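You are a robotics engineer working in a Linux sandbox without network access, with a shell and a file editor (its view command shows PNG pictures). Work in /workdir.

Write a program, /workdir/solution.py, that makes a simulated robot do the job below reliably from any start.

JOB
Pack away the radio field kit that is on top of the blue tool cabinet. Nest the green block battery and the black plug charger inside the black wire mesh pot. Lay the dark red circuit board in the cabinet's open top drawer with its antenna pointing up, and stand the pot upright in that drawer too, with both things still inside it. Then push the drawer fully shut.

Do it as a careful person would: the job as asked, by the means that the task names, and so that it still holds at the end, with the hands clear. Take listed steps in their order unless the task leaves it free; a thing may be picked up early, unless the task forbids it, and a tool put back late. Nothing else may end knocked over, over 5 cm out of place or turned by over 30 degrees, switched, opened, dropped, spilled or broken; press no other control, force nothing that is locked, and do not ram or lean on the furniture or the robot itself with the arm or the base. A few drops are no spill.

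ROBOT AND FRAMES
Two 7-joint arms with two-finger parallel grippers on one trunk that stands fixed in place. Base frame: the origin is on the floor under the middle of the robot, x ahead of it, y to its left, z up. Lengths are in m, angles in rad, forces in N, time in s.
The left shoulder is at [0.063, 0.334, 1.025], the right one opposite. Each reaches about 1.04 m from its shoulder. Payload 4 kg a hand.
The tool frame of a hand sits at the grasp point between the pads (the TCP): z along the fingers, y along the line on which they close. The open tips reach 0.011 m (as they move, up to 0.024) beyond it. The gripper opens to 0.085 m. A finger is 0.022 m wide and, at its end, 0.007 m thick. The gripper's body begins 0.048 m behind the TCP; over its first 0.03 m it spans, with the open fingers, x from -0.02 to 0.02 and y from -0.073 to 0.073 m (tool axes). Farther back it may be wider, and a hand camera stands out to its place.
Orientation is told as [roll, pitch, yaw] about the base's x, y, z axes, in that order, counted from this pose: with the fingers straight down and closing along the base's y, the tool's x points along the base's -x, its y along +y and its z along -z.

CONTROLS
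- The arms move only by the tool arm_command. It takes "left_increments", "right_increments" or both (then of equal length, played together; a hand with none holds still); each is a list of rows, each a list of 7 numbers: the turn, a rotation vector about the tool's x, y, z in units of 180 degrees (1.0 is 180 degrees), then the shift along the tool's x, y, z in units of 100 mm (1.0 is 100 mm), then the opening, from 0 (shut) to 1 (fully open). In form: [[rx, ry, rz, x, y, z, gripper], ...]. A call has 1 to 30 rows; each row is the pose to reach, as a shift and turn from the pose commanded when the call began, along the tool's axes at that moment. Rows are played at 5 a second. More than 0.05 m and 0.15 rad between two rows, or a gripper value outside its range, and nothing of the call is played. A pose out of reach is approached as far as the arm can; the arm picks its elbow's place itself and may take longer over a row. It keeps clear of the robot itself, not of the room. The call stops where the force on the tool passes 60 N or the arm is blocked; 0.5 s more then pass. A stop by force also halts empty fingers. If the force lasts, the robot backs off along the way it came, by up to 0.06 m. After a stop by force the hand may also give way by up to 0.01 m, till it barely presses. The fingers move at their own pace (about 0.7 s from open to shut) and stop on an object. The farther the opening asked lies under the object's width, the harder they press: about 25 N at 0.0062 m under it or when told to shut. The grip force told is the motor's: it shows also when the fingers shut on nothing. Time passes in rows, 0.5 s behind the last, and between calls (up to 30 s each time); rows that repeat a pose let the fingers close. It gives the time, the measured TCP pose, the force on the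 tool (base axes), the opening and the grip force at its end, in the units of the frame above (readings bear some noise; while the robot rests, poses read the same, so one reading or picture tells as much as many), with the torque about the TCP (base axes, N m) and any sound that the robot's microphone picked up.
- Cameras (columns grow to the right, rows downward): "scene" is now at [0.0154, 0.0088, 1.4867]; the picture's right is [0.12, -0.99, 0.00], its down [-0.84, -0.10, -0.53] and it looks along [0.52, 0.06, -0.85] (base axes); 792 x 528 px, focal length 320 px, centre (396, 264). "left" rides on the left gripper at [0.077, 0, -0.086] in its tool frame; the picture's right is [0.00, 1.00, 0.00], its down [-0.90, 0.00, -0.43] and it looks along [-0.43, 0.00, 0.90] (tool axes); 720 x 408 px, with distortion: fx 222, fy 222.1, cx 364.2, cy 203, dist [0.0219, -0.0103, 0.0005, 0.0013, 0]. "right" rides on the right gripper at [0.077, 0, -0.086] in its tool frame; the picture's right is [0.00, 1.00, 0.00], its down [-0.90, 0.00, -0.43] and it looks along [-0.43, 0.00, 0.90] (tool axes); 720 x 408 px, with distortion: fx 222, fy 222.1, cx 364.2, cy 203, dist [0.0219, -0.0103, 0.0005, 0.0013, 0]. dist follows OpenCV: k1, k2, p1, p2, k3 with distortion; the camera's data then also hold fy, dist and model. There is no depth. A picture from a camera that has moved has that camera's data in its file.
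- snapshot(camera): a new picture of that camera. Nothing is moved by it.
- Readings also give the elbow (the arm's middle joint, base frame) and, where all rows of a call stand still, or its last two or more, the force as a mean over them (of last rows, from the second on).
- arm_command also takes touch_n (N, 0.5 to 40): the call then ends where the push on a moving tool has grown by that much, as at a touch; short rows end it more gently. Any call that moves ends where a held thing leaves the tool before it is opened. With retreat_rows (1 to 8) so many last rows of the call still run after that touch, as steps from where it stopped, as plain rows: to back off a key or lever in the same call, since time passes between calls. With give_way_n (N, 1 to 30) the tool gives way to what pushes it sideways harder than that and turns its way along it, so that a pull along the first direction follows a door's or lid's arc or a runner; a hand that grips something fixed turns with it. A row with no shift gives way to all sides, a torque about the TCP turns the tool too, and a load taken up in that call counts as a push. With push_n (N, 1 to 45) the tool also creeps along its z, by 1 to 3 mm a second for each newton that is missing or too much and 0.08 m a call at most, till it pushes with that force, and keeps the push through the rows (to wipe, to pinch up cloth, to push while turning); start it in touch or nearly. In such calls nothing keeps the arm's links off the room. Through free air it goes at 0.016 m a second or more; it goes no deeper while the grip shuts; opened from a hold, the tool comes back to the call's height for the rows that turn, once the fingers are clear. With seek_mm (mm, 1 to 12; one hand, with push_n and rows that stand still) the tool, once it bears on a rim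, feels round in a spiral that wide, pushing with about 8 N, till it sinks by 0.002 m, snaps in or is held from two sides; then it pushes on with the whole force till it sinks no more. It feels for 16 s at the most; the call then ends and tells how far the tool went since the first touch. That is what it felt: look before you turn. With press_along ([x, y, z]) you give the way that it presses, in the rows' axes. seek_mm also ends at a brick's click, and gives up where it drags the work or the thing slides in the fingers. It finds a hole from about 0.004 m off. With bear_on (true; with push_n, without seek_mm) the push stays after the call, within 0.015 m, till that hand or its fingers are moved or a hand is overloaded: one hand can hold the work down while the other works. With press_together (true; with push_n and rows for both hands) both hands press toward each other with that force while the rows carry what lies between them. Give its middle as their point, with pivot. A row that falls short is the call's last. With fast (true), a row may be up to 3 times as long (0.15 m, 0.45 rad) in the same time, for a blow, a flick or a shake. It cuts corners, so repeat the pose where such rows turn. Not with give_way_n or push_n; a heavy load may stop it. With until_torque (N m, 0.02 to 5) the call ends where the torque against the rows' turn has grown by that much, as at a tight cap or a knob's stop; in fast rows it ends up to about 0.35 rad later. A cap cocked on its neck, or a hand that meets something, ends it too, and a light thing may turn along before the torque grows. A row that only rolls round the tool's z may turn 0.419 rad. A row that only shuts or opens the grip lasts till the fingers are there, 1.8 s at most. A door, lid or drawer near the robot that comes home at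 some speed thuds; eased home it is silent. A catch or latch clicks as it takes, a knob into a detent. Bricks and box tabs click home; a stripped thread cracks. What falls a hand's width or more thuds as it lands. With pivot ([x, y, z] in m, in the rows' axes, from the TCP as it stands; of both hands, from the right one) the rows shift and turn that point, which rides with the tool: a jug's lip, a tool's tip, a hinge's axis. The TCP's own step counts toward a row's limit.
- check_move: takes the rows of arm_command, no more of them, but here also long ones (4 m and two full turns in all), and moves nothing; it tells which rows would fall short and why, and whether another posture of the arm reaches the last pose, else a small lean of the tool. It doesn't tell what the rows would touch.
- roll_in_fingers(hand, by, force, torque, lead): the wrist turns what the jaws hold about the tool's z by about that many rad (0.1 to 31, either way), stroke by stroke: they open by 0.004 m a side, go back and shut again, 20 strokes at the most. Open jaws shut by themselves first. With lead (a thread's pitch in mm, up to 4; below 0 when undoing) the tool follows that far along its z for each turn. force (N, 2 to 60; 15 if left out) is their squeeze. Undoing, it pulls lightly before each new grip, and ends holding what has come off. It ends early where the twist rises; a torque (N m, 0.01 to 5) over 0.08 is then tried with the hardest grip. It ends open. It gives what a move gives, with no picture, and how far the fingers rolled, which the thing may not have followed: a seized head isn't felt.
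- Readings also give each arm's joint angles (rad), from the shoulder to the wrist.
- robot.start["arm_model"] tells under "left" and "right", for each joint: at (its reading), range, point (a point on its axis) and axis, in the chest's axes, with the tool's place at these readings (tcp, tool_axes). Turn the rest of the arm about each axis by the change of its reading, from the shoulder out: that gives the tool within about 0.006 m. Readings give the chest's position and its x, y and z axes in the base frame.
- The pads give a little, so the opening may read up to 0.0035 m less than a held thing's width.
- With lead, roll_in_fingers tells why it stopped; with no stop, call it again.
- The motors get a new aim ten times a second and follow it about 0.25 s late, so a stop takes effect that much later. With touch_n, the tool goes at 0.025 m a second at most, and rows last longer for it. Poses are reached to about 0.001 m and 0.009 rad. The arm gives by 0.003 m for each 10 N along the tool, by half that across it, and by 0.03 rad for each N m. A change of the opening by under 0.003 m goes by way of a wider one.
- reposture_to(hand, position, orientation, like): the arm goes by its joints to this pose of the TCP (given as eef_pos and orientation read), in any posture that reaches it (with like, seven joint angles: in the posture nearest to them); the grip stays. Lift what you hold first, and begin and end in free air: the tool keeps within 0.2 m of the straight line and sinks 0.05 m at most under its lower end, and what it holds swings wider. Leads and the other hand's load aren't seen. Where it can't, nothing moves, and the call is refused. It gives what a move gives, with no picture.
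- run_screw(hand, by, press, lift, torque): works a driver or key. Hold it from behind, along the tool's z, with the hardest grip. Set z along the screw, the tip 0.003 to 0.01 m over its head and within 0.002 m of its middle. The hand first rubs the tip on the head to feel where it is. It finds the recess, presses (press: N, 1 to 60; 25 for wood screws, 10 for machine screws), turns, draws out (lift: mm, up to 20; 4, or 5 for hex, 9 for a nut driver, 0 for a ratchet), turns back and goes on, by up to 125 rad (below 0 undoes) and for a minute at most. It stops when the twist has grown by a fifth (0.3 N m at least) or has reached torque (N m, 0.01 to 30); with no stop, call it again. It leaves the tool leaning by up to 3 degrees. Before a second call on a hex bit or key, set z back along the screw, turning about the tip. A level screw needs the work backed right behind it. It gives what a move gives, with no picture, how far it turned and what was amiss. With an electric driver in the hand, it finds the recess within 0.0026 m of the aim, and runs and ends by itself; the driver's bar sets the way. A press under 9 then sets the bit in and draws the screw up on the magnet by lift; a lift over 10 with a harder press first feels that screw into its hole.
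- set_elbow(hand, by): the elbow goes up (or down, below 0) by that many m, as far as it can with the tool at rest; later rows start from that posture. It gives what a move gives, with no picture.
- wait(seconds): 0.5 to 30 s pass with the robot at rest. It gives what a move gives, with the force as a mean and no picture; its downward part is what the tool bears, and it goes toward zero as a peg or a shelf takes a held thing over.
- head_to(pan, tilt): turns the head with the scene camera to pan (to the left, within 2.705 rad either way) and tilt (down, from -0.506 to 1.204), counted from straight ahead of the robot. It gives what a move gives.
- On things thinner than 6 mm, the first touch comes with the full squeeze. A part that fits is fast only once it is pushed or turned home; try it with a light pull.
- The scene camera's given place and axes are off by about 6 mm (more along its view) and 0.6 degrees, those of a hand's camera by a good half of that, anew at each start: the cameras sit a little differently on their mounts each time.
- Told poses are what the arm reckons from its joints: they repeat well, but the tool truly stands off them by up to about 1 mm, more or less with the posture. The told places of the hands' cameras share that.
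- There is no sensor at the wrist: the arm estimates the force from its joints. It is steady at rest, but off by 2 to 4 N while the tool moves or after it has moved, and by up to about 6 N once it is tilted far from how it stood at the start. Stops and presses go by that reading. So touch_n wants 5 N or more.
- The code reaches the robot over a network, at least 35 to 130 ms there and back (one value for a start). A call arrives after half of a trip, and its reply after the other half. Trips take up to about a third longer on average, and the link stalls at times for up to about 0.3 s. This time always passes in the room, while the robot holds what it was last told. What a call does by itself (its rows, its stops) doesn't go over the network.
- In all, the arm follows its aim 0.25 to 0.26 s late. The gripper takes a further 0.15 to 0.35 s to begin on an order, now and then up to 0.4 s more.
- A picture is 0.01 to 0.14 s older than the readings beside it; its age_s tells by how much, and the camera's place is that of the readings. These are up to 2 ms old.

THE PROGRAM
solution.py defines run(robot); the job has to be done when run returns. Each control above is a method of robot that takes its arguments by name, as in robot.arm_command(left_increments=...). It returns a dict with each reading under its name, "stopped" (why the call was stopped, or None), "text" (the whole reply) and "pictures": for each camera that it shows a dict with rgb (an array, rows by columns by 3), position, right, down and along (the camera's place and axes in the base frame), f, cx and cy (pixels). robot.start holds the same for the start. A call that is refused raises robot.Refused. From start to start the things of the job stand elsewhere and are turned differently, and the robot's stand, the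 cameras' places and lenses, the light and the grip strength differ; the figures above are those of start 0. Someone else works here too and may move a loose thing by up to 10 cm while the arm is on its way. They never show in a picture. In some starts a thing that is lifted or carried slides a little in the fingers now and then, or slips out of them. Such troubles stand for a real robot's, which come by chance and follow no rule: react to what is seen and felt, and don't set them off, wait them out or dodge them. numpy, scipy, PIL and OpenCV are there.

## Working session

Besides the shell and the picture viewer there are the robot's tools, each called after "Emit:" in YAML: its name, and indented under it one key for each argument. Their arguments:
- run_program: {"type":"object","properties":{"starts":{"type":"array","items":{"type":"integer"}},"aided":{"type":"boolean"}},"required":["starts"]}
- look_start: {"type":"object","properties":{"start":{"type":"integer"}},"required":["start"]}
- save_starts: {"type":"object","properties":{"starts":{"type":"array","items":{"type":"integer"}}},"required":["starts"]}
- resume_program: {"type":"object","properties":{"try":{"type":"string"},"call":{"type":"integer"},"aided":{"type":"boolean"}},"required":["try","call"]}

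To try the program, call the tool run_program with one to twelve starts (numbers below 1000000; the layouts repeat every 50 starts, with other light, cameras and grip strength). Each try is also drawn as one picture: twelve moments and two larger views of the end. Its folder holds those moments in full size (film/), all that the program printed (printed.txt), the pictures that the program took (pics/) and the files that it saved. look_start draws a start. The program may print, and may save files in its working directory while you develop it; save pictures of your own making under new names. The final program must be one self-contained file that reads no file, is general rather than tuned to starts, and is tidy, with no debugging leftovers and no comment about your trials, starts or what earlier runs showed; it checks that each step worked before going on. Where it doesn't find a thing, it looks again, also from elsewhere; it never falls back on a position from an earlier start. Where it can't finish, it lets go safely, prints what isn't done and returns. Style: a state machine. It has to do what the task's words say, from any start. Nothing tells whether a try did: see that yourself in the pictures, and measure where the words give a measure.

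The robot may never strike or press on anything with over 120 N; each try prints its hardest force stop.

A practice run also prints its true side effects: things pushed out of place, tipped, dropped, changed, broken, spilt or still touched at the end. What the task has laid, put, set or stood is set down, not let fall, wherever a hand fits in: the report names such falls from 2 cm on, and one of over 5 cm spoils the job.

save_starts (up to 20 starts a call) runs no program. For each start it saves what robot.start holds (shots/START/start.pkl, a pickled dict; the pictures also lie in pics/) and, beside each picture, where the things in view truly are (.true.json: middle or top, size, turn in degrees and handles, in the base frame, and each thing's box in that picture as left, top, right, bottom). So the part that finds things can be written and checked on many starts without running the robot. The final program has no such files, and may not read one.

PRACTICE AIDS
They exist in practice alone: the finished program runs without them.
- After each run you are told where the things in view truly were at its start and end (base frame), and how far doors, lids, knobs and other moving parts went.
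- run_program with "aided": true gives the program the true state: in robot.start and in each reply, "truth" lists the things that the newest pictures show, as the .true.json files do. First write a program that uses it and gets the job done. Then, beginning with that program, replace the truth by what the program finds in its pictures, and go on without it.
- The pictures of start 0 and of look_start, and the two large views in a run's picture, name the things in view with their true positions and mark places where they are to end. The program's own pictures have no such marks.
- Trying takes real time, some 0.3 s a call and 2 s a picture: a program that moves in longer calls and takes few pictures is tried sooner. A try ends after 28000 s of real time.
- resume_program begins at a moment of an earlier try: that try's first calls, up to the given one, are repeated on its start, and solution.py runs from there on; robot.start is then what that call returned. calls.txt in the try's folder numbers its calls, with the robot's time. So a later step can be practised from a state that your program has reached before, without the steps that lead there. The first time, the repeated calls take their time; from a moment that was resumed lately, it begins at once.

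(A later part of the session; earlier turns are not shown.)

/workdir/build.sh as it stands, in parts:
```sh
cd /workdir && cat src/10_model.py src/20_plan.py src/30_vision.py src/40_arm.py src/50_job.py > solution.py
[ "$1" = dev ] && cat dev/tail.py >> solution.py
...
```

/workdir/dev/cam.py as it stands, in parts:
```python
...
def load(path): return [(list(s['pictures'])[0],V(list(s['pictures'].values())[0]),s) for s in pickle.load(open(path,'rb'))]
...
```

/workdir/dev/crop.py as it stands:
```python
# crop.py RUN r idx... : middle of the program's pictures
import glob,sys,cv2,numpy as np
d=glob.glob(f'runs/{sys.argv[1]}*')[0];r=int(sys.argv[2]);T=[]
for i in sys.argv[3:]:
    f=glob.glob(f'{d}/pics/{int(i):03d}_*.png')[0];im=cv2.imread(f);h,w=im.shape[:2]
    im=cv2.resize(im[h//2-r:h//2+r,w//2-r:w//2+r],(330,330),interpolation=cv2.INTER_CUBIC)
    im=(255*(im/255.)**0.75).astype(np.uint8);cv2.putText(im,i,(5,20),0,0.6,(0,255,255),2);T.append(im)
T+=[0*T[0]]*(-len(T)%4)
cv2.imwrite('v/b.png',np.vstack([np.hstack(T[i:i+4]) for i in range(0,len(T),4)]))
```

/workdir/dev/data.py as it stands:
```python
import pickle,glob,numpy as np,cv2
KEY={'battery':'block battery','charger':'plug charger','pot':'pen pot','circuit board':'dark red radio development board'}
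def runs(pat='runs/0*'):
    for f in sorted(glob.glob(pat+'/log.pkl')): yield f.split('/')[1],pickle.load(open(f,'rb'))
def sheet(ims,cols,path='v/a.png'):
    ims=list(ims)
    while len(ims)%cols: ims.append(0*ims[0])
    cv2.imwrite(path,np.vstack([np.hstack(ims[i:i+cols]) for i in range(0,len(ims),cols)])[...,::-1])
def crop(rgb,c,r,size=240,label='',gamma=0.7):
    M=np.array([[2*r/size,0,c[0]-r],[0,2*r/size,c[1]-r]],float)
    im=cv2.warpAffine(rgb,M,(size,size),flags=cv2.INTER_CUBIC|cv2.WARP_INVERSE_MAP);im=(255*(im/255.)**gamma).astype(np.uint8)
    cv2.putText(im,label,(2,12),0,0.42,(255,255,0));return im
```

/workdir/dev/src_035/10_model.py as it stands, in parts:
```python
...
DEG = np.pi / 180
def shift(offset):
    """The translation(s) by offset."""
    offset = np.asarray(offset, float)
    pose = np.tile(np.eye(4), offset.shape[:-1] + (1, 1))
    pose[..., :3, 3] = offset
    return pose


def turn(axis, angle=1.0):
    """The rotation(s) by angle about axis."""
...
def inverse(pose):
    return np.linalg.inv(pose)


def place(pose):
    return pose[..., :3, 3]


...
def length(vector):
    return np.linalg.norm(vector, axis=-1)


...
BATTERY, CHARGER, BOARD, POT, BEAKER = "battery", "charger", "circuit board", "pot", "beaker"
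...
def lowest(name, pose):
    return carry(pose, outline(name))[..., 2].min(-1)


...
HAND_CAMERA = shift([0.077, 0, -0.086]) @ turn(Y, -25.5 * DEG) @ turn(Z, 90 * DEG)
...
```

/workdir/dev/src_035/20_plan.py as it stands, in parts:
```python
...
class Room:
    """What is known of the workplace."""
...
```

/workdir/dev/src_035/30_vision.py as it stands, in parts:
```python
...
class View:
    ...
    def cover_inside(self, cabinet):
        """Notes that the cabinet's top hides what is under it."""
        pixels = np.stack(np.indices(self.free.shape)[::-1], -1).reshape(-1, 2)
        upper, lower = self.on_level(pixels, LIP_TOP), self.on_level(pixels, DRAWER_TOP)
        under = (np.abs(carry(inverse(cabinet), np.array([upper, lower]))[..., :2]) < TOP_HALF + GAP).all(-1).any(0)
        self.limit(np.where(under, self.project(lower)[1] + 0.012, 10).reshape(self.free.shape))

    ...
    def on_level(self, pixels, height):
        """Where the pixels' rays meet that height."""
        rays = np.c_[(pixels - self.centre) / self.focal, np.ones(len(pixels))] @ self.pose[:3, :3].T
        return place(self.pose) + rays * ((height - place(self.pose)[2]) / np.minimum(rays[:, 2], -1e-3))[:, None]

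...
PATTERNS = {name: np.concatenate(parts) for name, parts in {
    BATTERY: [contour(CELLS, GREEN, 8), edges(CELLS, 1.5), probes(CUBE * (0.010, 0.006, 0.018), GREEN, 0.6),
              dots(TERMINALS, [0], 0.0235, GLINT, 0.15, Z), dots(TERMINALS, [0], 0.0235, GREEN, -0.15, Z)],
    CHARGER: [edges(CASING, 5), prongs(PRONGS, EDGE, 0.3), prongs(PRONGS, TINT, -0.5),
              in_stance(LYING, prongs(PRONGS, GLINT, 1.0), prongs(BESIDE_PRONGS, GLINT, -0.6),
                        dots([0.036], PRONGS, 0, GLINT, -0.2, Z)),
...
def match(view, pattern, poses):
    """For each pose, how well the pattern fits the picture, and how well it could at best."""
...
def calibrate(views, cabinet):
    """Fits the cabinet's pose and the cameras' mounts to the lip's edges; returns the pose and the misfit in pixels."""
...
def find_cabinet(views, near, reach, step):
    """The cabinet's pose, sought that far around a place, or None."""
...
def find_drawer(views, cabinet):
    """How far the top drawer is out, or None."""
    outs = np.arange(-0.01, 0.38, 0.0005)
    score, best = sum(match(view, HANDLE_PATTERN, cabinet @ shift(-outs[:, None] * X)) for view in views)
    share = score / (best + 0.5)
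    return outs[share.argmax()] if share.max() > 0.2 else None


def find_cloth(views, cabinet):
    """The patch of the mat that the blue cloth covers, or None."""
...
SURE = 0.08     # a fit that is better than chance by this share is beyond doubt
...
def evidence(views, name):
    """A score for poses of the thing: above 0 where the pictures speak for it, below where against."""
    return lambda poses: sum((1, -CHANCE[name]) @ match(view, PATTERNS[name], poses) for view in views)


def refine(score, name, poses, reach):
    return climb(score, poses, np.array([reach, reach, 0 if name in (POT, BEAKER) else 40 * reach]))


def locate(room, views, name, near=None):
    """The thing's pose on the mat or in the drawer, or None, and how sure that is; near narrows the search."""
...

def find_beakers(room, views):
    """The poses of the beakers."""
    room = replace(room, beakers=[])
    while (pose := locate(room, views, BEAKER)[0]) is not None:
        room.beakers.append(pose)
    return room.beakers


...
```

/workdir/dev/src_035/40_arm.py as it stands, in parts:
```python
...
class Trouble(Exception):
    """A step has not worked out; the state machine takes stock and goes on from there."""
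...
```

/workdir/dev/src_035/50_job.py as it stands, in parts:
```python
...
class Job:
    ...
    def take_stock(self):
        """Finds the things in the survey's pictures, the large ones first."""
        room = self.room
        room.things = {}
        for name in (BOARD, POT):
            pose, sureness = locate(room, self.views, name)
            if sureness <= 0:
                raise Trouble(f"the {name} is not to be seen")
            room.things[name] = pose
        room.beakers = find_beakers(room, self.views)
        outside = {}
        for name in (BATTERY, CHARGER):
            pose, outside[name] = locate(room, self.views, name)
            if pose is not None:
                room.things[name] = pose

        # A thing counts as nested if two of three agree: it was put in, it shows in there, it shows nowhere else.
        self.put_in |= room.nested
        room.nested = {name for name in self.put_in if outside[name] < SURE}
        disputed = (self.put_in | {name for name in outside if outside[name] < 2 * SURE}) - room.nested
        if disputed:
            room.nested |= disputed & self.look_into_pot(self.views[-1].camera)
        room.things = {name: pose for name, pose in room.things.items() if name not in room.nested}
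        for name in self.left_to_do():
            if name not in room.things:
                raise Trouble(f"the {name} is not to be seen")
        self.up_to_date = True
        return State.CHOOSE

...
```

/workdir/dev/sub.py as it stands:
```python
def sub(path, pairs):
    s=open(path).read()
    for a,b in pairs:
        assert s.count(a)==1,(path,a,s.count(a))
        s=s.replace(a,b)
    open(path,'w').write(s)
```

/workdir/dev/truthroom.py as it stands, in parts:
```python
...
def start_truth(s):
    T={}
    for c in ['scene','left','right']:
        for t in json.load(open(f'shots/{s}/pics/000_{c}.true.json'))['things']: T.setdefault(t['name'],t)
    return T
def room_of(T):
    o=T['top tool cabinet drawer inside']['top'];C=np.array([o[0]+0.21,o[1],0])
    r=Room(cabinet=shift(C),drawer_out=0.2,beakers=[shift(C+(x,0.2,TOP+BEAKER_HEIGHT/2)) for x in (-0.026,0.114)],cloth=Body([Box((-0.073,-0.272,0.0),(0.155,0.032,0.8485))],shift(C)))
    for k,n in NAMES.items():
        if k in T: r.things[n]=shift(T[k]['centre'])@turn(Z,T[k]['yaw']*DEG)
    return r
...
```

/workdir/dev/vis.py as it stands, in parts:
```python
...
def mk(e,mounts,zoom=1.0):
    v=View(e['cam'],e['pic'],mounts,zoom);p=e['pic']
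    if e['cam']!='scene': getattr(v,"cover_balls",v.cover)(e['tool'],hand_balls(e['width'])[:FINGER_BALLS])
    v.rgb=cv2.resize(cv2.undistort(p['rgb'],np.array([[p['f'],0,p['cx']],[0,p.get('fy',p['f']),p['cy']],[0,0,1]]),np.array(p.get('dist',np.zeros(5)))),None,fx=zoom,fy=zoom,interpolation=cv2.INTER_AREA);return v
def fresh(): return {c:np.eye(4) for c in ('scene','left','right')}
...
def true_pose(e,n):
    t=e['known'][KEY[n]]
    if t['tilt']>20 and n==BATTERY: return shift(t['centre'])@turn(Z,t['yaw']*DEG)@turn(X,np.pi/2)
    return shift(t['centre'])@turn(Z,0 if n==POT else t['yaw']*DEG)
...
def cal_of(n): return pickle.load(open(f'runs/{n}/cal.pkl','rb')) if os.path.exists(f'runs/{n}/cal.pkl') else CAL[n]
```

```bash
cd /workdir && cat > dev/un.py <<'E'
# helpers for the pictures of unaided runs
exec(open('dev/vis.py').read())
import json,glob
def upic(d,i):
    f=glob.glob(f'{d}/pics/{i:03d}_*.png')[0];p=json.load(open(f[:-3]+'json'));p['rgb']=cv2.imread(f)[...,::-1].copy()
    cam=f[:-4].split('_')[-1];e=dict(cam=cam,pic=p,width=0.085)
    if cam!='scene':
        T=shift(p['position']);T[:3,:3]=np.transpose([p['right'],p['down'],p['along']]);e['tool']=T@inverse(HAND_CAMERA)
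    return e
def setup(d):
    idx=sorted({int(os.path.basename(f)[:3]) for f in glob.glob(d+'/pics/*.png')})[1:]
    M=fresh();ov=mk(upic(d,idx[0]),M);vs=[mk(upic(d,i),M) for i in idx[1:5]]
    cab=find_cabinet([ov],shift(0.9*X),0.4,0.008);cab=find_cabinet(vs,cab,0.06,0.005);cab,mis=calibrate([ov,*vs],cab)
    room=Room(cab,find_drawer(vs,cab),cloth=find_cloth(vs,cab))
    for v in vs: v.cover_inside(cab)
    return room,vs,M,idx
def desc(p): return None if p is None else (np.round(place(p),3).tolist(),'x',np.round(p[:3,0],1).tolist(),'z',np.round(p[:3,2],1).tolist())
E
cat > dev/u1.py <<'E'
exec(open('dev/un.py').read())
d='runs/035_start7019';room,vs,M,idx=setup(d)
for n in (BOARD,POT,BEAKER,BATTERY,CHARGER):
    if n==BEAKER: room.beakers=find_beakers(room,vs);continue
    p,s=locate(room,vs,n);room.things[n]=p;print(n,desc(p),round(s,2))
T=shift([0.697,0.255,0.862])@turn(Z,-83*DEG)
past=[v.past({k:p for k,p in room.things.items() if k!=CHARGER}) for v in vs]
for P in (room.things[CHARGER],refine(evidence(past,CHARGER),CHARGER,T[None],0.006)[0][0]):
    print(desc(P),[match(v,PATTERNS[CHARGER],P[None])[:,0].round(2).tolist() for v in past])
for i in (47,50,55,74,107,112,120,126,129,135):
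    v=mk(upic(d,i),M);v.cover_inside(room.cabinet)
    if i>100: room.things.pop(BATTERY,None)
    aim=[v.on_level(v.centre[None],z)[0].round(3).tolist() for z in (0.718,0.862)]
    p,s=locate(room,[v],CHARGER,near=place(T));P=refine(evidence([v],CHARGER),CHARGER,T[None],0.006)[0]
    print(i,aim,desc(p),round(s,2),'true',match(v,PATTERNS[CHARGER],P)[:,0].round(2))
E
python3 dev/u1.py; python3 dev/crop.py 035_start7019 170 24 50 107 112 120 126 129 135
```

```text
circuit board ([0.734, -0.269, 0.858], 'x', [-0.0, 1.0, 0.0], 'z', [0.0, 0.0, 1.0]) 0.26
pot ([0.718, 0.044, 0.899], 'x', [1.0, -0.0, 0.0], 'z', [0.0, 0.0, 1.0]) 0.44
battery ([0.752, 0.248, 0.874], 'x', [-0.3, -1.0, 0.0], 'z', [0.0, 0.0, 1.0]) 0.29
charger ([0.62, 0.284, 0.724], 'x', [1.0, -0.1, 0.0], 'z', [-0.1, -1.0, 0.0]) 0.01
([0.62, 0.284, 0.724], 'x', [1.0, -0.1, 0.0], 'z', [-0.1, -1.0, 0.0]) [[0.09000000357627869, 0.11999999731779099], [0.0, 0.0], [0.25, 0.41999998688697815], [0.0, 0.0]]
([0.698, 0.256, 0.862], 'x', [0.1, -1.0, 0.0], 'z', [0.0, 0.0, 1.0]) [[0.0, 0.0], [2.690000057220459, 3.25], [2.109999895095825, 2.940000057220459], [2.450000047683716, 3.0299999713897705]]
47 [[0.623, 0.285, 0.718], [0.605, 0.265, 0.862]] ([0.701, 0.211, 0.862], 'x', [-0.1, 1.0, 0.0], 'z', [0.0, 0.0, 1.0]) 0.03 true [2.29 2.6 ]
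50 [[0.623, 0.283, 0.718], [0.605, 0.264, 0.862]] ([0.701, 0.211, 0.862], 'x', [-0.1, 1.0, 0.0], 'z', [0.0, 0.0, 1.0]) 0.05 true [2.3  2.52]
55 [[0.622, 0.285, 0.718], [0.606, 0.265, 0.862]] ([0.702, 0.212, 0.862], 'x', [-0.1, 1.0, 0.0], 'z', [0.0, 0.0, 1.0]) 0.19 true [2.47 2.57]
74 [[0.727, 0.207, 0.718], [0.701, 0.212, 0.862]] ([0.701, 0.211, 0.862], 'x', [-0.1, 1.0, 0.0], 'z', [0.0, 0.0, 1.0]) 0.16 true [2.79 2.91]
107 [[0.726, 0.207, 0.718], [0.701, 0.212, 0.862]] ([0.707, 0.211, 0.862], 'x', [-0.2, 1.0, 0.0], 'z', [0.0, 0.0, 1.0]) 0.12 true [2.37 2.9 ]
112 [[0.694, 0.075, 0.718], [0.67, 0.084, 0.862]] ([0.657, 0.21, 0.868], 'x', [-0.0, 1.0, 0.0], 'z', [1.0, 0.0, 0.0]) 0.1 true [1.34 1.95]
120 [[0.697, -0.037, 0.718], [0.674, -0.048, 0.862]] ([0.656, 0.14, 0.868], 'x', [-1.0, 0.0, 0.0], 'z', [0.0, 1.0, 0.0]) 0.19 true [0. 0.]
126 [[0.688, -0.007, 0.718], [0.664, -0.019, 0.862]] ([0.655, 0.166, 0.868], 'x', [-0.2, 1.0, 0.0], 'z', [1.0, 0.2, 0.0]) 0.15 true [2.42 3.16]
129 [[0.689, -0.007, 0.718], [0.665, -0.019, 0.862]] ([0.656, 0.219, 0.868], 'x', [0.0, 1.0, 0.0], 'z', [1.0, -0.0, 0.0]) 0.16 true [2.62 3.18]
135 [[0.687, -0.005, 0.718], [0.665, -0.018, 0.862]] ([0.662, 0.234, 0.868], 'x', [-0.0, 1.0, 0.0], 'z', [1.0, 0.0, 0.0]) 0.08 true [2.62 3.14]
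```

View /workdir/v/b.png

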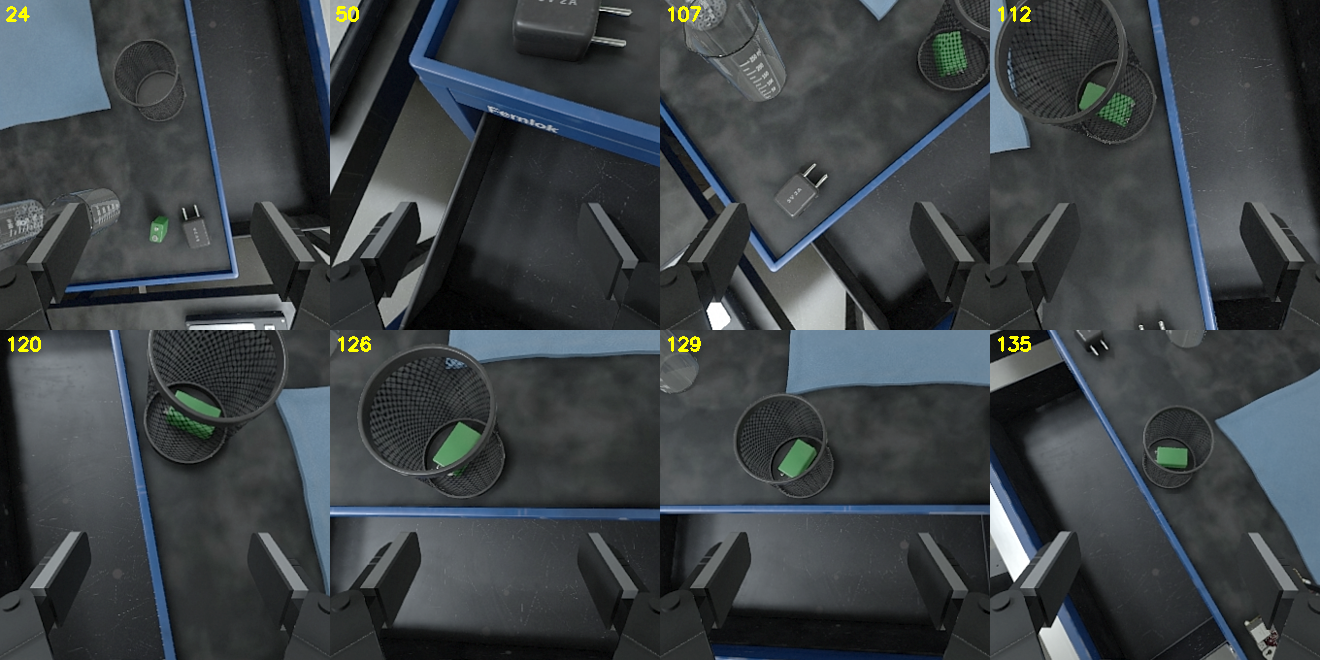

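```bash
cd /workdir && cat > dev/u2.py <<'E'
exec(open('dev/un.py').read())
cv2.setNumThreads(1)
for d in sorted(sum([glob.glob(f'runs/{a}*') for a in sys.argv[1:]],[])):
    room,vs,M,idx=setup(d)
    for n in (BOARD,POT): room.things[n]=locate(room,vs,n)[0]
    out=[]
    while True:
        p,s=locate(room,vs,BEAKER)
        if p is None: break
        room.beakers.append(p);out.append((np.round(place(inverse(room.cabinet)@p)[:2],3).tolist(),round(float(s),3)))
    print(d[5:],out,flush=True)
E
python3 dev/u2.py 035 032
```

```text
032_start40 [([-0.026, 0.197], 0.188), ([0.114, 0.197], 0.221)]
032_start41 [([0.114, 0.197], 0.258), ([-0.027, 0.196], 0.156)]
032_start42 [([0.114, 0.197], 0.233), ([-0.027, 0.197], 0.137)]
032_start43 [([0.115, 0.198], 0.222), ([-0.025, 0.197], 0.147)]
032_start44 [([0.113, 0.196], 0.19), ([-0.029, 0.196], 0.072)]
032_start45 [([0.114, 0.198], 0.246), ([-0.025, 0.199], 0.123)]
032_start46 [([0.114, 0.197], 0.233), ([-0.027, 0.196], 0.11)]
032_start47 [([0.115, 0.197], 0.208), ([-0.026, 0.197], 0.155)]
032_start48 [([0.114, 0.197], 0.265), ([-0.026, 0.197], 0.205)]
032_start49 [([0.114, 0.197], 0.241), ([-0.026, 0.198], 0.129)]
035_start7003 [([0.113, 0.196], 0.242), ([-0.026, 0.197], 0.152)]
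035_start7008 [([0.115, 0.198], 0.171), ([-0.028, 0.194], 0.135)]
035_start7013 [([0.114, 0.198], 0.202), ([-0.028, 0.197], 0.1)]
035_start7019 [([0.113, 0.196], 0.237), ([-0.025, 0.198], 0.212), ([-0.193, 0.282], 0.004)]
035_start7024 [([0.113, 0.196], 0.253), ([-0.026, 0.197], 0.183)]
035_start7027 [([0.115, 0.197], 0.216), ([-0.026, 0.196], 0.127)]
035_start7033 [([0.115, 0.198], 0.18), ([-0.026, 0.197], 0.125)]
035_start7037 [([0.115, 0.198], 0.252), ([-0.027, 0.196], 0.197)]
035_start7042 [([0.115, 0.198], 0.221), ([-0.027, 0.199], 0.097)]
035_start7046 [([0.115, 0.197], 0.207), ([-0.026, 0.195], 0.074)]
```

```bash
cd /workdir && export OMP_NUM_THREADS=1 OPENBLAS_NUM_THREADS=1; cat > dev/u3.py <<'E'
exec(open('dev/vis.py').read())
cv2.setNumThreads(1);real=[];fake=[]
for n,L in runs(sys.argv[1]):
    if n<'015' or '019'<=n<'025': continue
    cab,M=cal_of(n);i=1;cloth=None
    while i<len(L):
        k=4 if i==1 else 6
        if i+k>len(L) or any(x['stack'][0]!='survey' for x in L[i:i+k]): i+=1;continue
        vs=[mk(x,M) for x in L[i:i+k]]
        for v in vs: v.cover_inside(cab)
        if i==1: cloth=find_cloth(vs,cab)
        room=Room(cab,0.2,cloth=cloth);e=L[i+k-1]
        for name in (BOARD,POT):
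            if KEY[name] in e['known']: room.things[name]=true_pose(e,name)
        B=place(cab)+[(-.026,.2,.898),(.114,.2,.898)]
        while True:
            p,s=locate(room,vs,BEAKER)
            if p is None: break
            room.beakers.append(p);(real if length(B-place(p)).min()<0.012 else fake).append((round(float(s),3),n,i))
        if len(room.beakers)<2: print('MISSED',n,i)
        i+=k
print(len(real),sorted(real)[:8]);print(fake)
E
(timeout 570 python3 dev/u3.py 'runs/01*' > v/u3a.txt 2>&1 &); timeout 570 python3 dev/u3.py 'runs/0[23]*' > v/u3b.txt 2>&1; sleep 20; cat v/u3a.txt v/u3b.txt
cat > dev/u4.py <<'E'
exec(open('dev/vis.py').read())
import glob
R=[]
for d in sorted(glob.glob('runs/0[123]*')):
    try: L=pickle.load(open(d+'/log.pkl','rb'));C=pickle.load(open(d+'/calls.pkl','rb'))
    except: continue
    for a,b in zip(L,L[1:]):
        if a['stack'][0]=='aim' and b['stack'][0]=='check' and a.get('name')==BATTERY and KEY[BATTERY] in b['truth']:
            H=a['tool']@a['hold'];t=b['truth'];z=round(1000*(t[KEY[BATTERY]]['centre'][2]-0.85))
            calls=[c for c in C[a['call']:b['call']] if c[3]=='nest' and 'touch_n' in c[1]]
            r=calls[-1][2];zz=r[a['cam']+'_eef_pos'][2]-place(a['tool'])[2]+lowest(BATTERY,H)-0.854
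            R.append((round(np.degrees(np.arccos(abs(H[2,2])))),round(1000*a['width']),round(1000*zz),z))
print(len(R));print('upright',sorted(r for r in R if r[3]>=27));print('lying',sorted(r[:3] for r in R if r[3]<27))
E
python3 dev/u4.py
```

```text
154 [(0.068, '017_start1013', 1), (0.076, '015_start50', 44), (0.079, '018_start1021', 17), (0.083, '015_start50', 17), (0.083, '016_start162', 1), (0.091, '018_start1031', 35), (0.104, '017_start1010', 1), (0.104, '018_start1031', 53)]
[]
388 [(0.026, '028_start3025', 52), (0.033, '028_start3025', 28), (0.057, '028_start3025', 1), (0.065, '028_start3025', 40), (0.068, '028_start3025', 15), (0.069, '028_start3025', 7), (0.074, '028_start3025', 60), (0.078, '027_start1038', 55)]
[]
87
upright [(3, 18, 41, 28), (7, 18, 41, 28), (8, 26, 38, 28), (13, 26, 37, 28), (28, 18, 46, 30), (34, 29, 33, 28), (63, 18, 37, 28)]
lying [(7, 26, 30), (8, 26, 30), (13, 26, 36), (13, 26, 37), (15, 26, 38), (27, 18, 42), (27, 26, 29), (28, 18, 47), (29, 18, 46), (30, 26, 27), (30, 26, 27), (30, 26, 29), (32, 18, 40), (32, 18, 46), (32, 27, 28), (32, 27, 29), (34, 26, 30), (34, 26, 33), (34, 27, 32), (35, 26, 30), (35, 26, 30), (35, 27, 29), (36, 18, 42), (37, 18, 32), (37, 27, 33), (38, 18, 32), (38, 18, 50), (38, 27, 33), (40, 26, 30), (40, 27, 29), (41, 18, 28), (41, 18, 28), (41, 18, 29), (41, 18, 30), (41, 18, 36), (41, 18, 37), (42, 18, 28), (42, 18, 29), (42, 18, 29), (43, 18, 26), (43, 18, 28), (43, 18, 28), (43, 18, 29), (47, 18, 32), (48, 26, 33), (50, 18, 30), (51, 18, 35), (51, 18, 37), (52, 18, 36), (53, 18, 36), (53, 18, 36), (53, 18, 39), (53, 18, 40), (53, 18, 40), (53, 18, 40), (53, 18, 41), (53, 18, 41), (53, 27, 32), (55, 26, 36), (57, 18, 41), (57, 18, 41), (58, 18, 33), (58, 18, 42), (58, 18, 44), (58, 18, 45), (60, 18, 40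), (60, 18, 46), (60, 26, 43), (60, 26, 44), (60, 26, 44), (60, 28, 43), (61, 18, 44), (61, 18, 45), (61, 26, 53), (61, 26, 54), (62, 18, 33), (62, 26, 40), (62, 26, 44), (68, 28, 36), (72, 26, 45)]
```

```bash
cd /workdir && ls runs/035_start7027/pics/*.png | sed 's/.*\///' | tr '\n' ' '; echo; sed -n 135,160p runs/035_start7027/calls.txt | cut -c1-170
```

```text
000_left.png 000_right.png 000_scene.png 006_scene.png 011_right.png 016_right.png 024_left.png 028_left.png 033_left.png 037_left.png 046_left.png 056_left.png 066_right.png 070_right.png 088_right.png 092_right.png 097_right.png 105_left.png 108_left.png 113_left.png 121_right.png 126_right.png 136_right.png 145_right.png 150_right.png 153_right.png 169_right.png 173_right.png 177_right.png 185_right.png 188_right.png 192_right.png 199_left.png 202_left.png 205_left.png 211_right.png 214_right.png 229_right.png 249_right.png 
135 271.7 s arm_command
136 273.8 s arm_command
137 273.9 s snapshot
138 278.9 s arm_command
139 280.9 s arm_command
140 282.6 s arm_command
141 282.7 s snapshot
142 284.5 s arm_command
143 285.6 s arm_command
144 285.7 s snapshot
145 288.9 s arm_command
146 291.4 s arm_command
147 292.3 s arm_command
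148 296.3 s arm_command
149 297.5 s arm_command
150 300.4 s arm_command
151 300.5 s snapshot
152 301.6 s arm_command
153 303.2 s arm_command
154 303.2 s snapshot
155 304.3 s arm_command
156 306.1 s arm_command
157 308.0 s arm_command
158 308.0 s snapshot
159 309.2 s arm_command
160 313.4 s arm_command
```

```bash
cd /workdir && python3 dev/crop.py 035_start7027 200 145 150 153 177 188 211 214 229; sed -n 118,134p runs/035_start7027/calls.txt | tr '\n' ';'; cat > dev/u5.py <<'E'
exec(open('dev/un.py').read())
d='runs/035_start7027';room,vs,M,idx=setup(d)
for i in (56,145,150,153,177,188,211,214):
    v=mk(upic(d,i),M,0.75 if i in(153,214) else 1);v.cover_inside(room.cabinet)
    p,s=locate(room,[v],POT,near=np.array([0.743,-0.053,0.9]));print(i,desc(p),round(s,2),np.round(place(upic(d,i)['tool']),3))
E
python3 dev/u5.py
```

```text
118 241.3 s arm_command;119 242.4 s set_elbow;120 242.4 s snapshot;121 244.4 s arm_command;122 245.8 s arm_command;123 245.8 s snapshot;124 248.9 s arm_command;125 251.1 s arm_command;126 252.3 s arm_command;127 254.0 s arm_command;128 257.0 s arm_command;129 258.6 s set_elbow;130 260.8 s arm_command;131 263.2 s arm_command;132 264.8 s arm_command;133 265.9 s arm_command;134 268.7 s arm_command;56 ([0.742, -0.05, 0.899], 'x', [1.0, 0.0, 0.0], 'z', [0.0, 0.0, 1.0]) 0.18 [ 0.72  -0.017  1.006]
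145 ([0.742, -0.046, 0.899], 'x', [1.0, 0.0, 0.0], 'z', [0.0, 0.0, 1.0]) 0.29 [ 0.712 -0.06   1.008]
150 ([0.742, -0.048, 0.899], 'x', [1.0, 0.0, 0.0], 'z', [0.0, 0.0, 1.0]) 0.16 [ 0.737 -0.166  0.986]
153 ([0.742, -0.046, 0.899], 'x', [1.0, 0.0, 0.0], 'z', [0.0, 0.0, 1.0]) 0.19 [ 0.746 -0.17   0.931]
177 ([0.743, -0.045, 0.899], 'x', [1.0, 0.0, 0.0], 'z', [0.0, 0.0, 1.0]) 0.24 [ 0.72  -0.079  1.005]
188 ([0.745, -0.044, 0.899], 'x', [1.0, 0.0, 0.0], 'z', [0.0, 0.0, 1.0]) 0.34 [ 0.72  -0.266  1.093]
211 ([0.746, -0.044, 0.899], 'x', [1.0, 0.0, 0.0], 'z', [0.0, 0.0, 1.0]) 0.3 [ 0.721 -0.063  1.008]
214 ([0.747, -0.044, 0.899], 'x', [1.0, 0.0, 0.0], 'z', [0.0, 0.0, 1.0]) 0.11 [ 0.707 -0.032  1.005]
```

View /workdir/v/b.png

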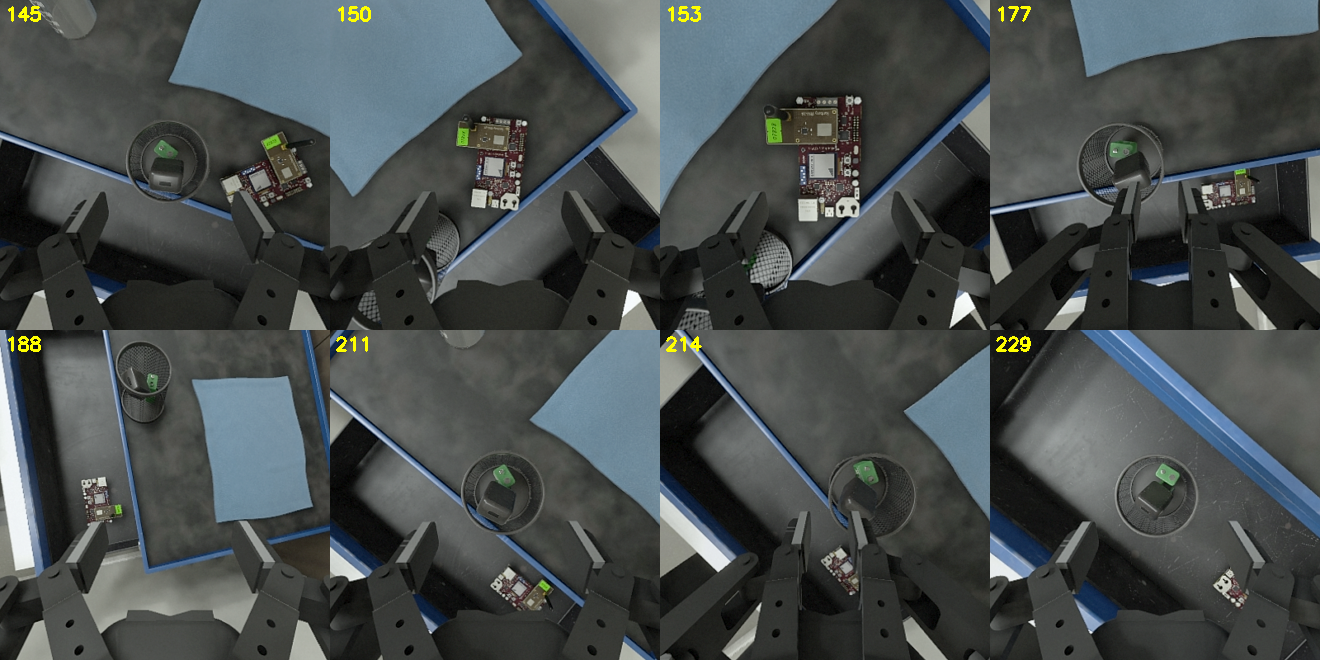

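```bash
cd /workdir && cat > /tmp/ed.py <<'E'
import sys;sys.path.insert(0,'dev')
from sub import sub
sub('src/30_vision.py',[('''def find_beakers(room, views):
    """The poses of the beakers."""
    room = replace(room, beakers=[])
    while (pose := locate(room, views, BEAKER)[0]) is not None:
        room.beakers.append(pose)
    return room.beakers
''','''def find_beakers(room, views, known=(), least=-np.inf):
    """The poses of the known beakers and of further ones that show at least that surely."""
    room = replace(room, beakers=list(known))
    while True:
        pose, sureness = locate(room, views, BEAKER)
        if pose is None or sureness < least:
            return room.beakers
        room.beakers.append(pose)
''')])
sub('src/50_job.py',[('''        room.beakers = find_beakers(room, self.views)
''','''        room.beakers = find_beakers(room, self.views, least=SURE / 4)
'''),('''                raise Trouble(f"the {name} is not to be seen")
        self.up_to_date = True
''','''                raise Trouble(f"the {name} is not to be seen")
        room.beakers = find_beakers(room, self.views, room.beakers)  # faint ones count where no other thing stands
        self.up_to_date = True
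''')])
E
python3 /tmp/ed.py; awk 'length>120 {print FILENAME": "FNR}' src/*.py
cat > dev/u6.py <<'E'
exec(open('dev/un.py').read())
cv2.setNumThreads(1)
for d in sorted(sum([glob.glob(f'runs/{a}*') for a in sys.argv[1:]],[])):
    room,vs,M,idx=setup(d);T=room_of(start_truth(int(d.split('start')[1])%50)).things;out=''
    for n in (BOARD,POT,BEAKER,BATTERY,CHARGER):
        if n==BEAKER: room.beakers=find_beakers(room,vs,least=SURE/4);k=len(room.beakers);continue
        p,s=locate(room,vs,n);room.things[n]=p;out+=f' {n[:3]} s{s:.2f} e{1000*length(place(p)-place(T[n])):.0f}'
    room.beakers=find_beakers(room,vs,room.beakers)
    print(d[5:],k,len(room.beakers),out,flush=True)
E
sed -i "1a exec(open('dev/truthroom.py').read())" dev/u6.py
export OMP_NUM_THREADS=1 OPENBLAS_NUM_THREADS=1; (python3 dev/u6.py 032 > v/u6a.txt 2>&1 &); python3 dev/u6.py 035; sleep 10; cat v/u6a.txt; sh build.sh; diff -r src dev/src_035 | grep -c '^[<>]'
```

```text
035_start7003 2 2  cir s0.22 e2 pot s0.31 e1 bat s0.23 e1 cha s0.22 e2
035_start7008 2 2  cir s0.23 e2 pot s0.34 e2 bat s0.18 e1 cha s0.14 e1
035_start7013 2 2  cir s0.18 e2 pot s0.29 e1 bat s0.26 e0 cha s0.28 e2
035_start7019 2 2  cir s0.26 e1 pot s0.44 e1 bat s0.29 e2 cha s0.40 e1
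035_start7024 2 2  cir s0.23 e1 pot s0.46 e2 bat s0.17 e3 cha s0.37 e2
035_start7027 2 2  cir s0.18 e2 pot s0.30 e2 bat s0.24 e1 cha s0.25 e2
035_start7033 2 2  cir s0.21 e1 pot s0.28 e1 bat s0.10 e2 cha s0.24 e1
035_start7037 2 2  cir s0.25 e0 pot s0.42 e1 bat s0.25 e3 cha s0.47 e2
035_start7042 2 2  cir s0.23 e0 pot s0.24 e1 bat s0.19 e1 cha s0.28 e3
035_start7046 2 2  cir s0.17 e2 pot s0.36 e1 bat s0.25 e0 cha s0.38 e2
032_start40 2 2  cir s0.23 e1 pot s0.44 e0 bat s0.27 e0 cha s0.36 e3
032_start41 2 2  cir s0.22 e0 pot s0.48 e1 bat s0.22 e0 cha s0.27 e2
032_start42 2 2  cir s0.21 e1 pot s0.29 e1 bat s0.23 e1 cha s0.30 e1
032_start43 2 2  cir s0.22 e2 pot s0.37 e1 bat s0.29 e1 cha s0.30 e1
032_start44 2 2  cir s0.16 e1 pot s0.22 e1 bat s0.19 e1 cha s0.23 e0
032_start45 2 2  cir s0.23 e1 pot s0.35 e0 bat s0.20 e1 cha s0.36 e1
032_start46 2 2  cir s0.18 e1 pot s0.38 e1 bat s0.25 e1 cha s0.33 e3
032_start47 2 2  cir s0.20 e0 pot s0.30 e1 bat s0.21 e2 cha s0.31 e3
032_start48 2 2  cir s0.24 e1 pot s0.45 e1 bat s0.24 e0 cha s0.18 e1
032_start49 2 2  cir s0.21 e1 pot s0.29 e2 bat s0.21 e2 cha s0.27 e1
15
```

```bash
cd /workdir && cp -r src dev/src_036 && md5sum solution.py && tail -3 solution.py
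```

```text
ad9f2c71618d8864415ea600f67e52b9  solution.py

def run(robot):
    Job(robot).run()
```

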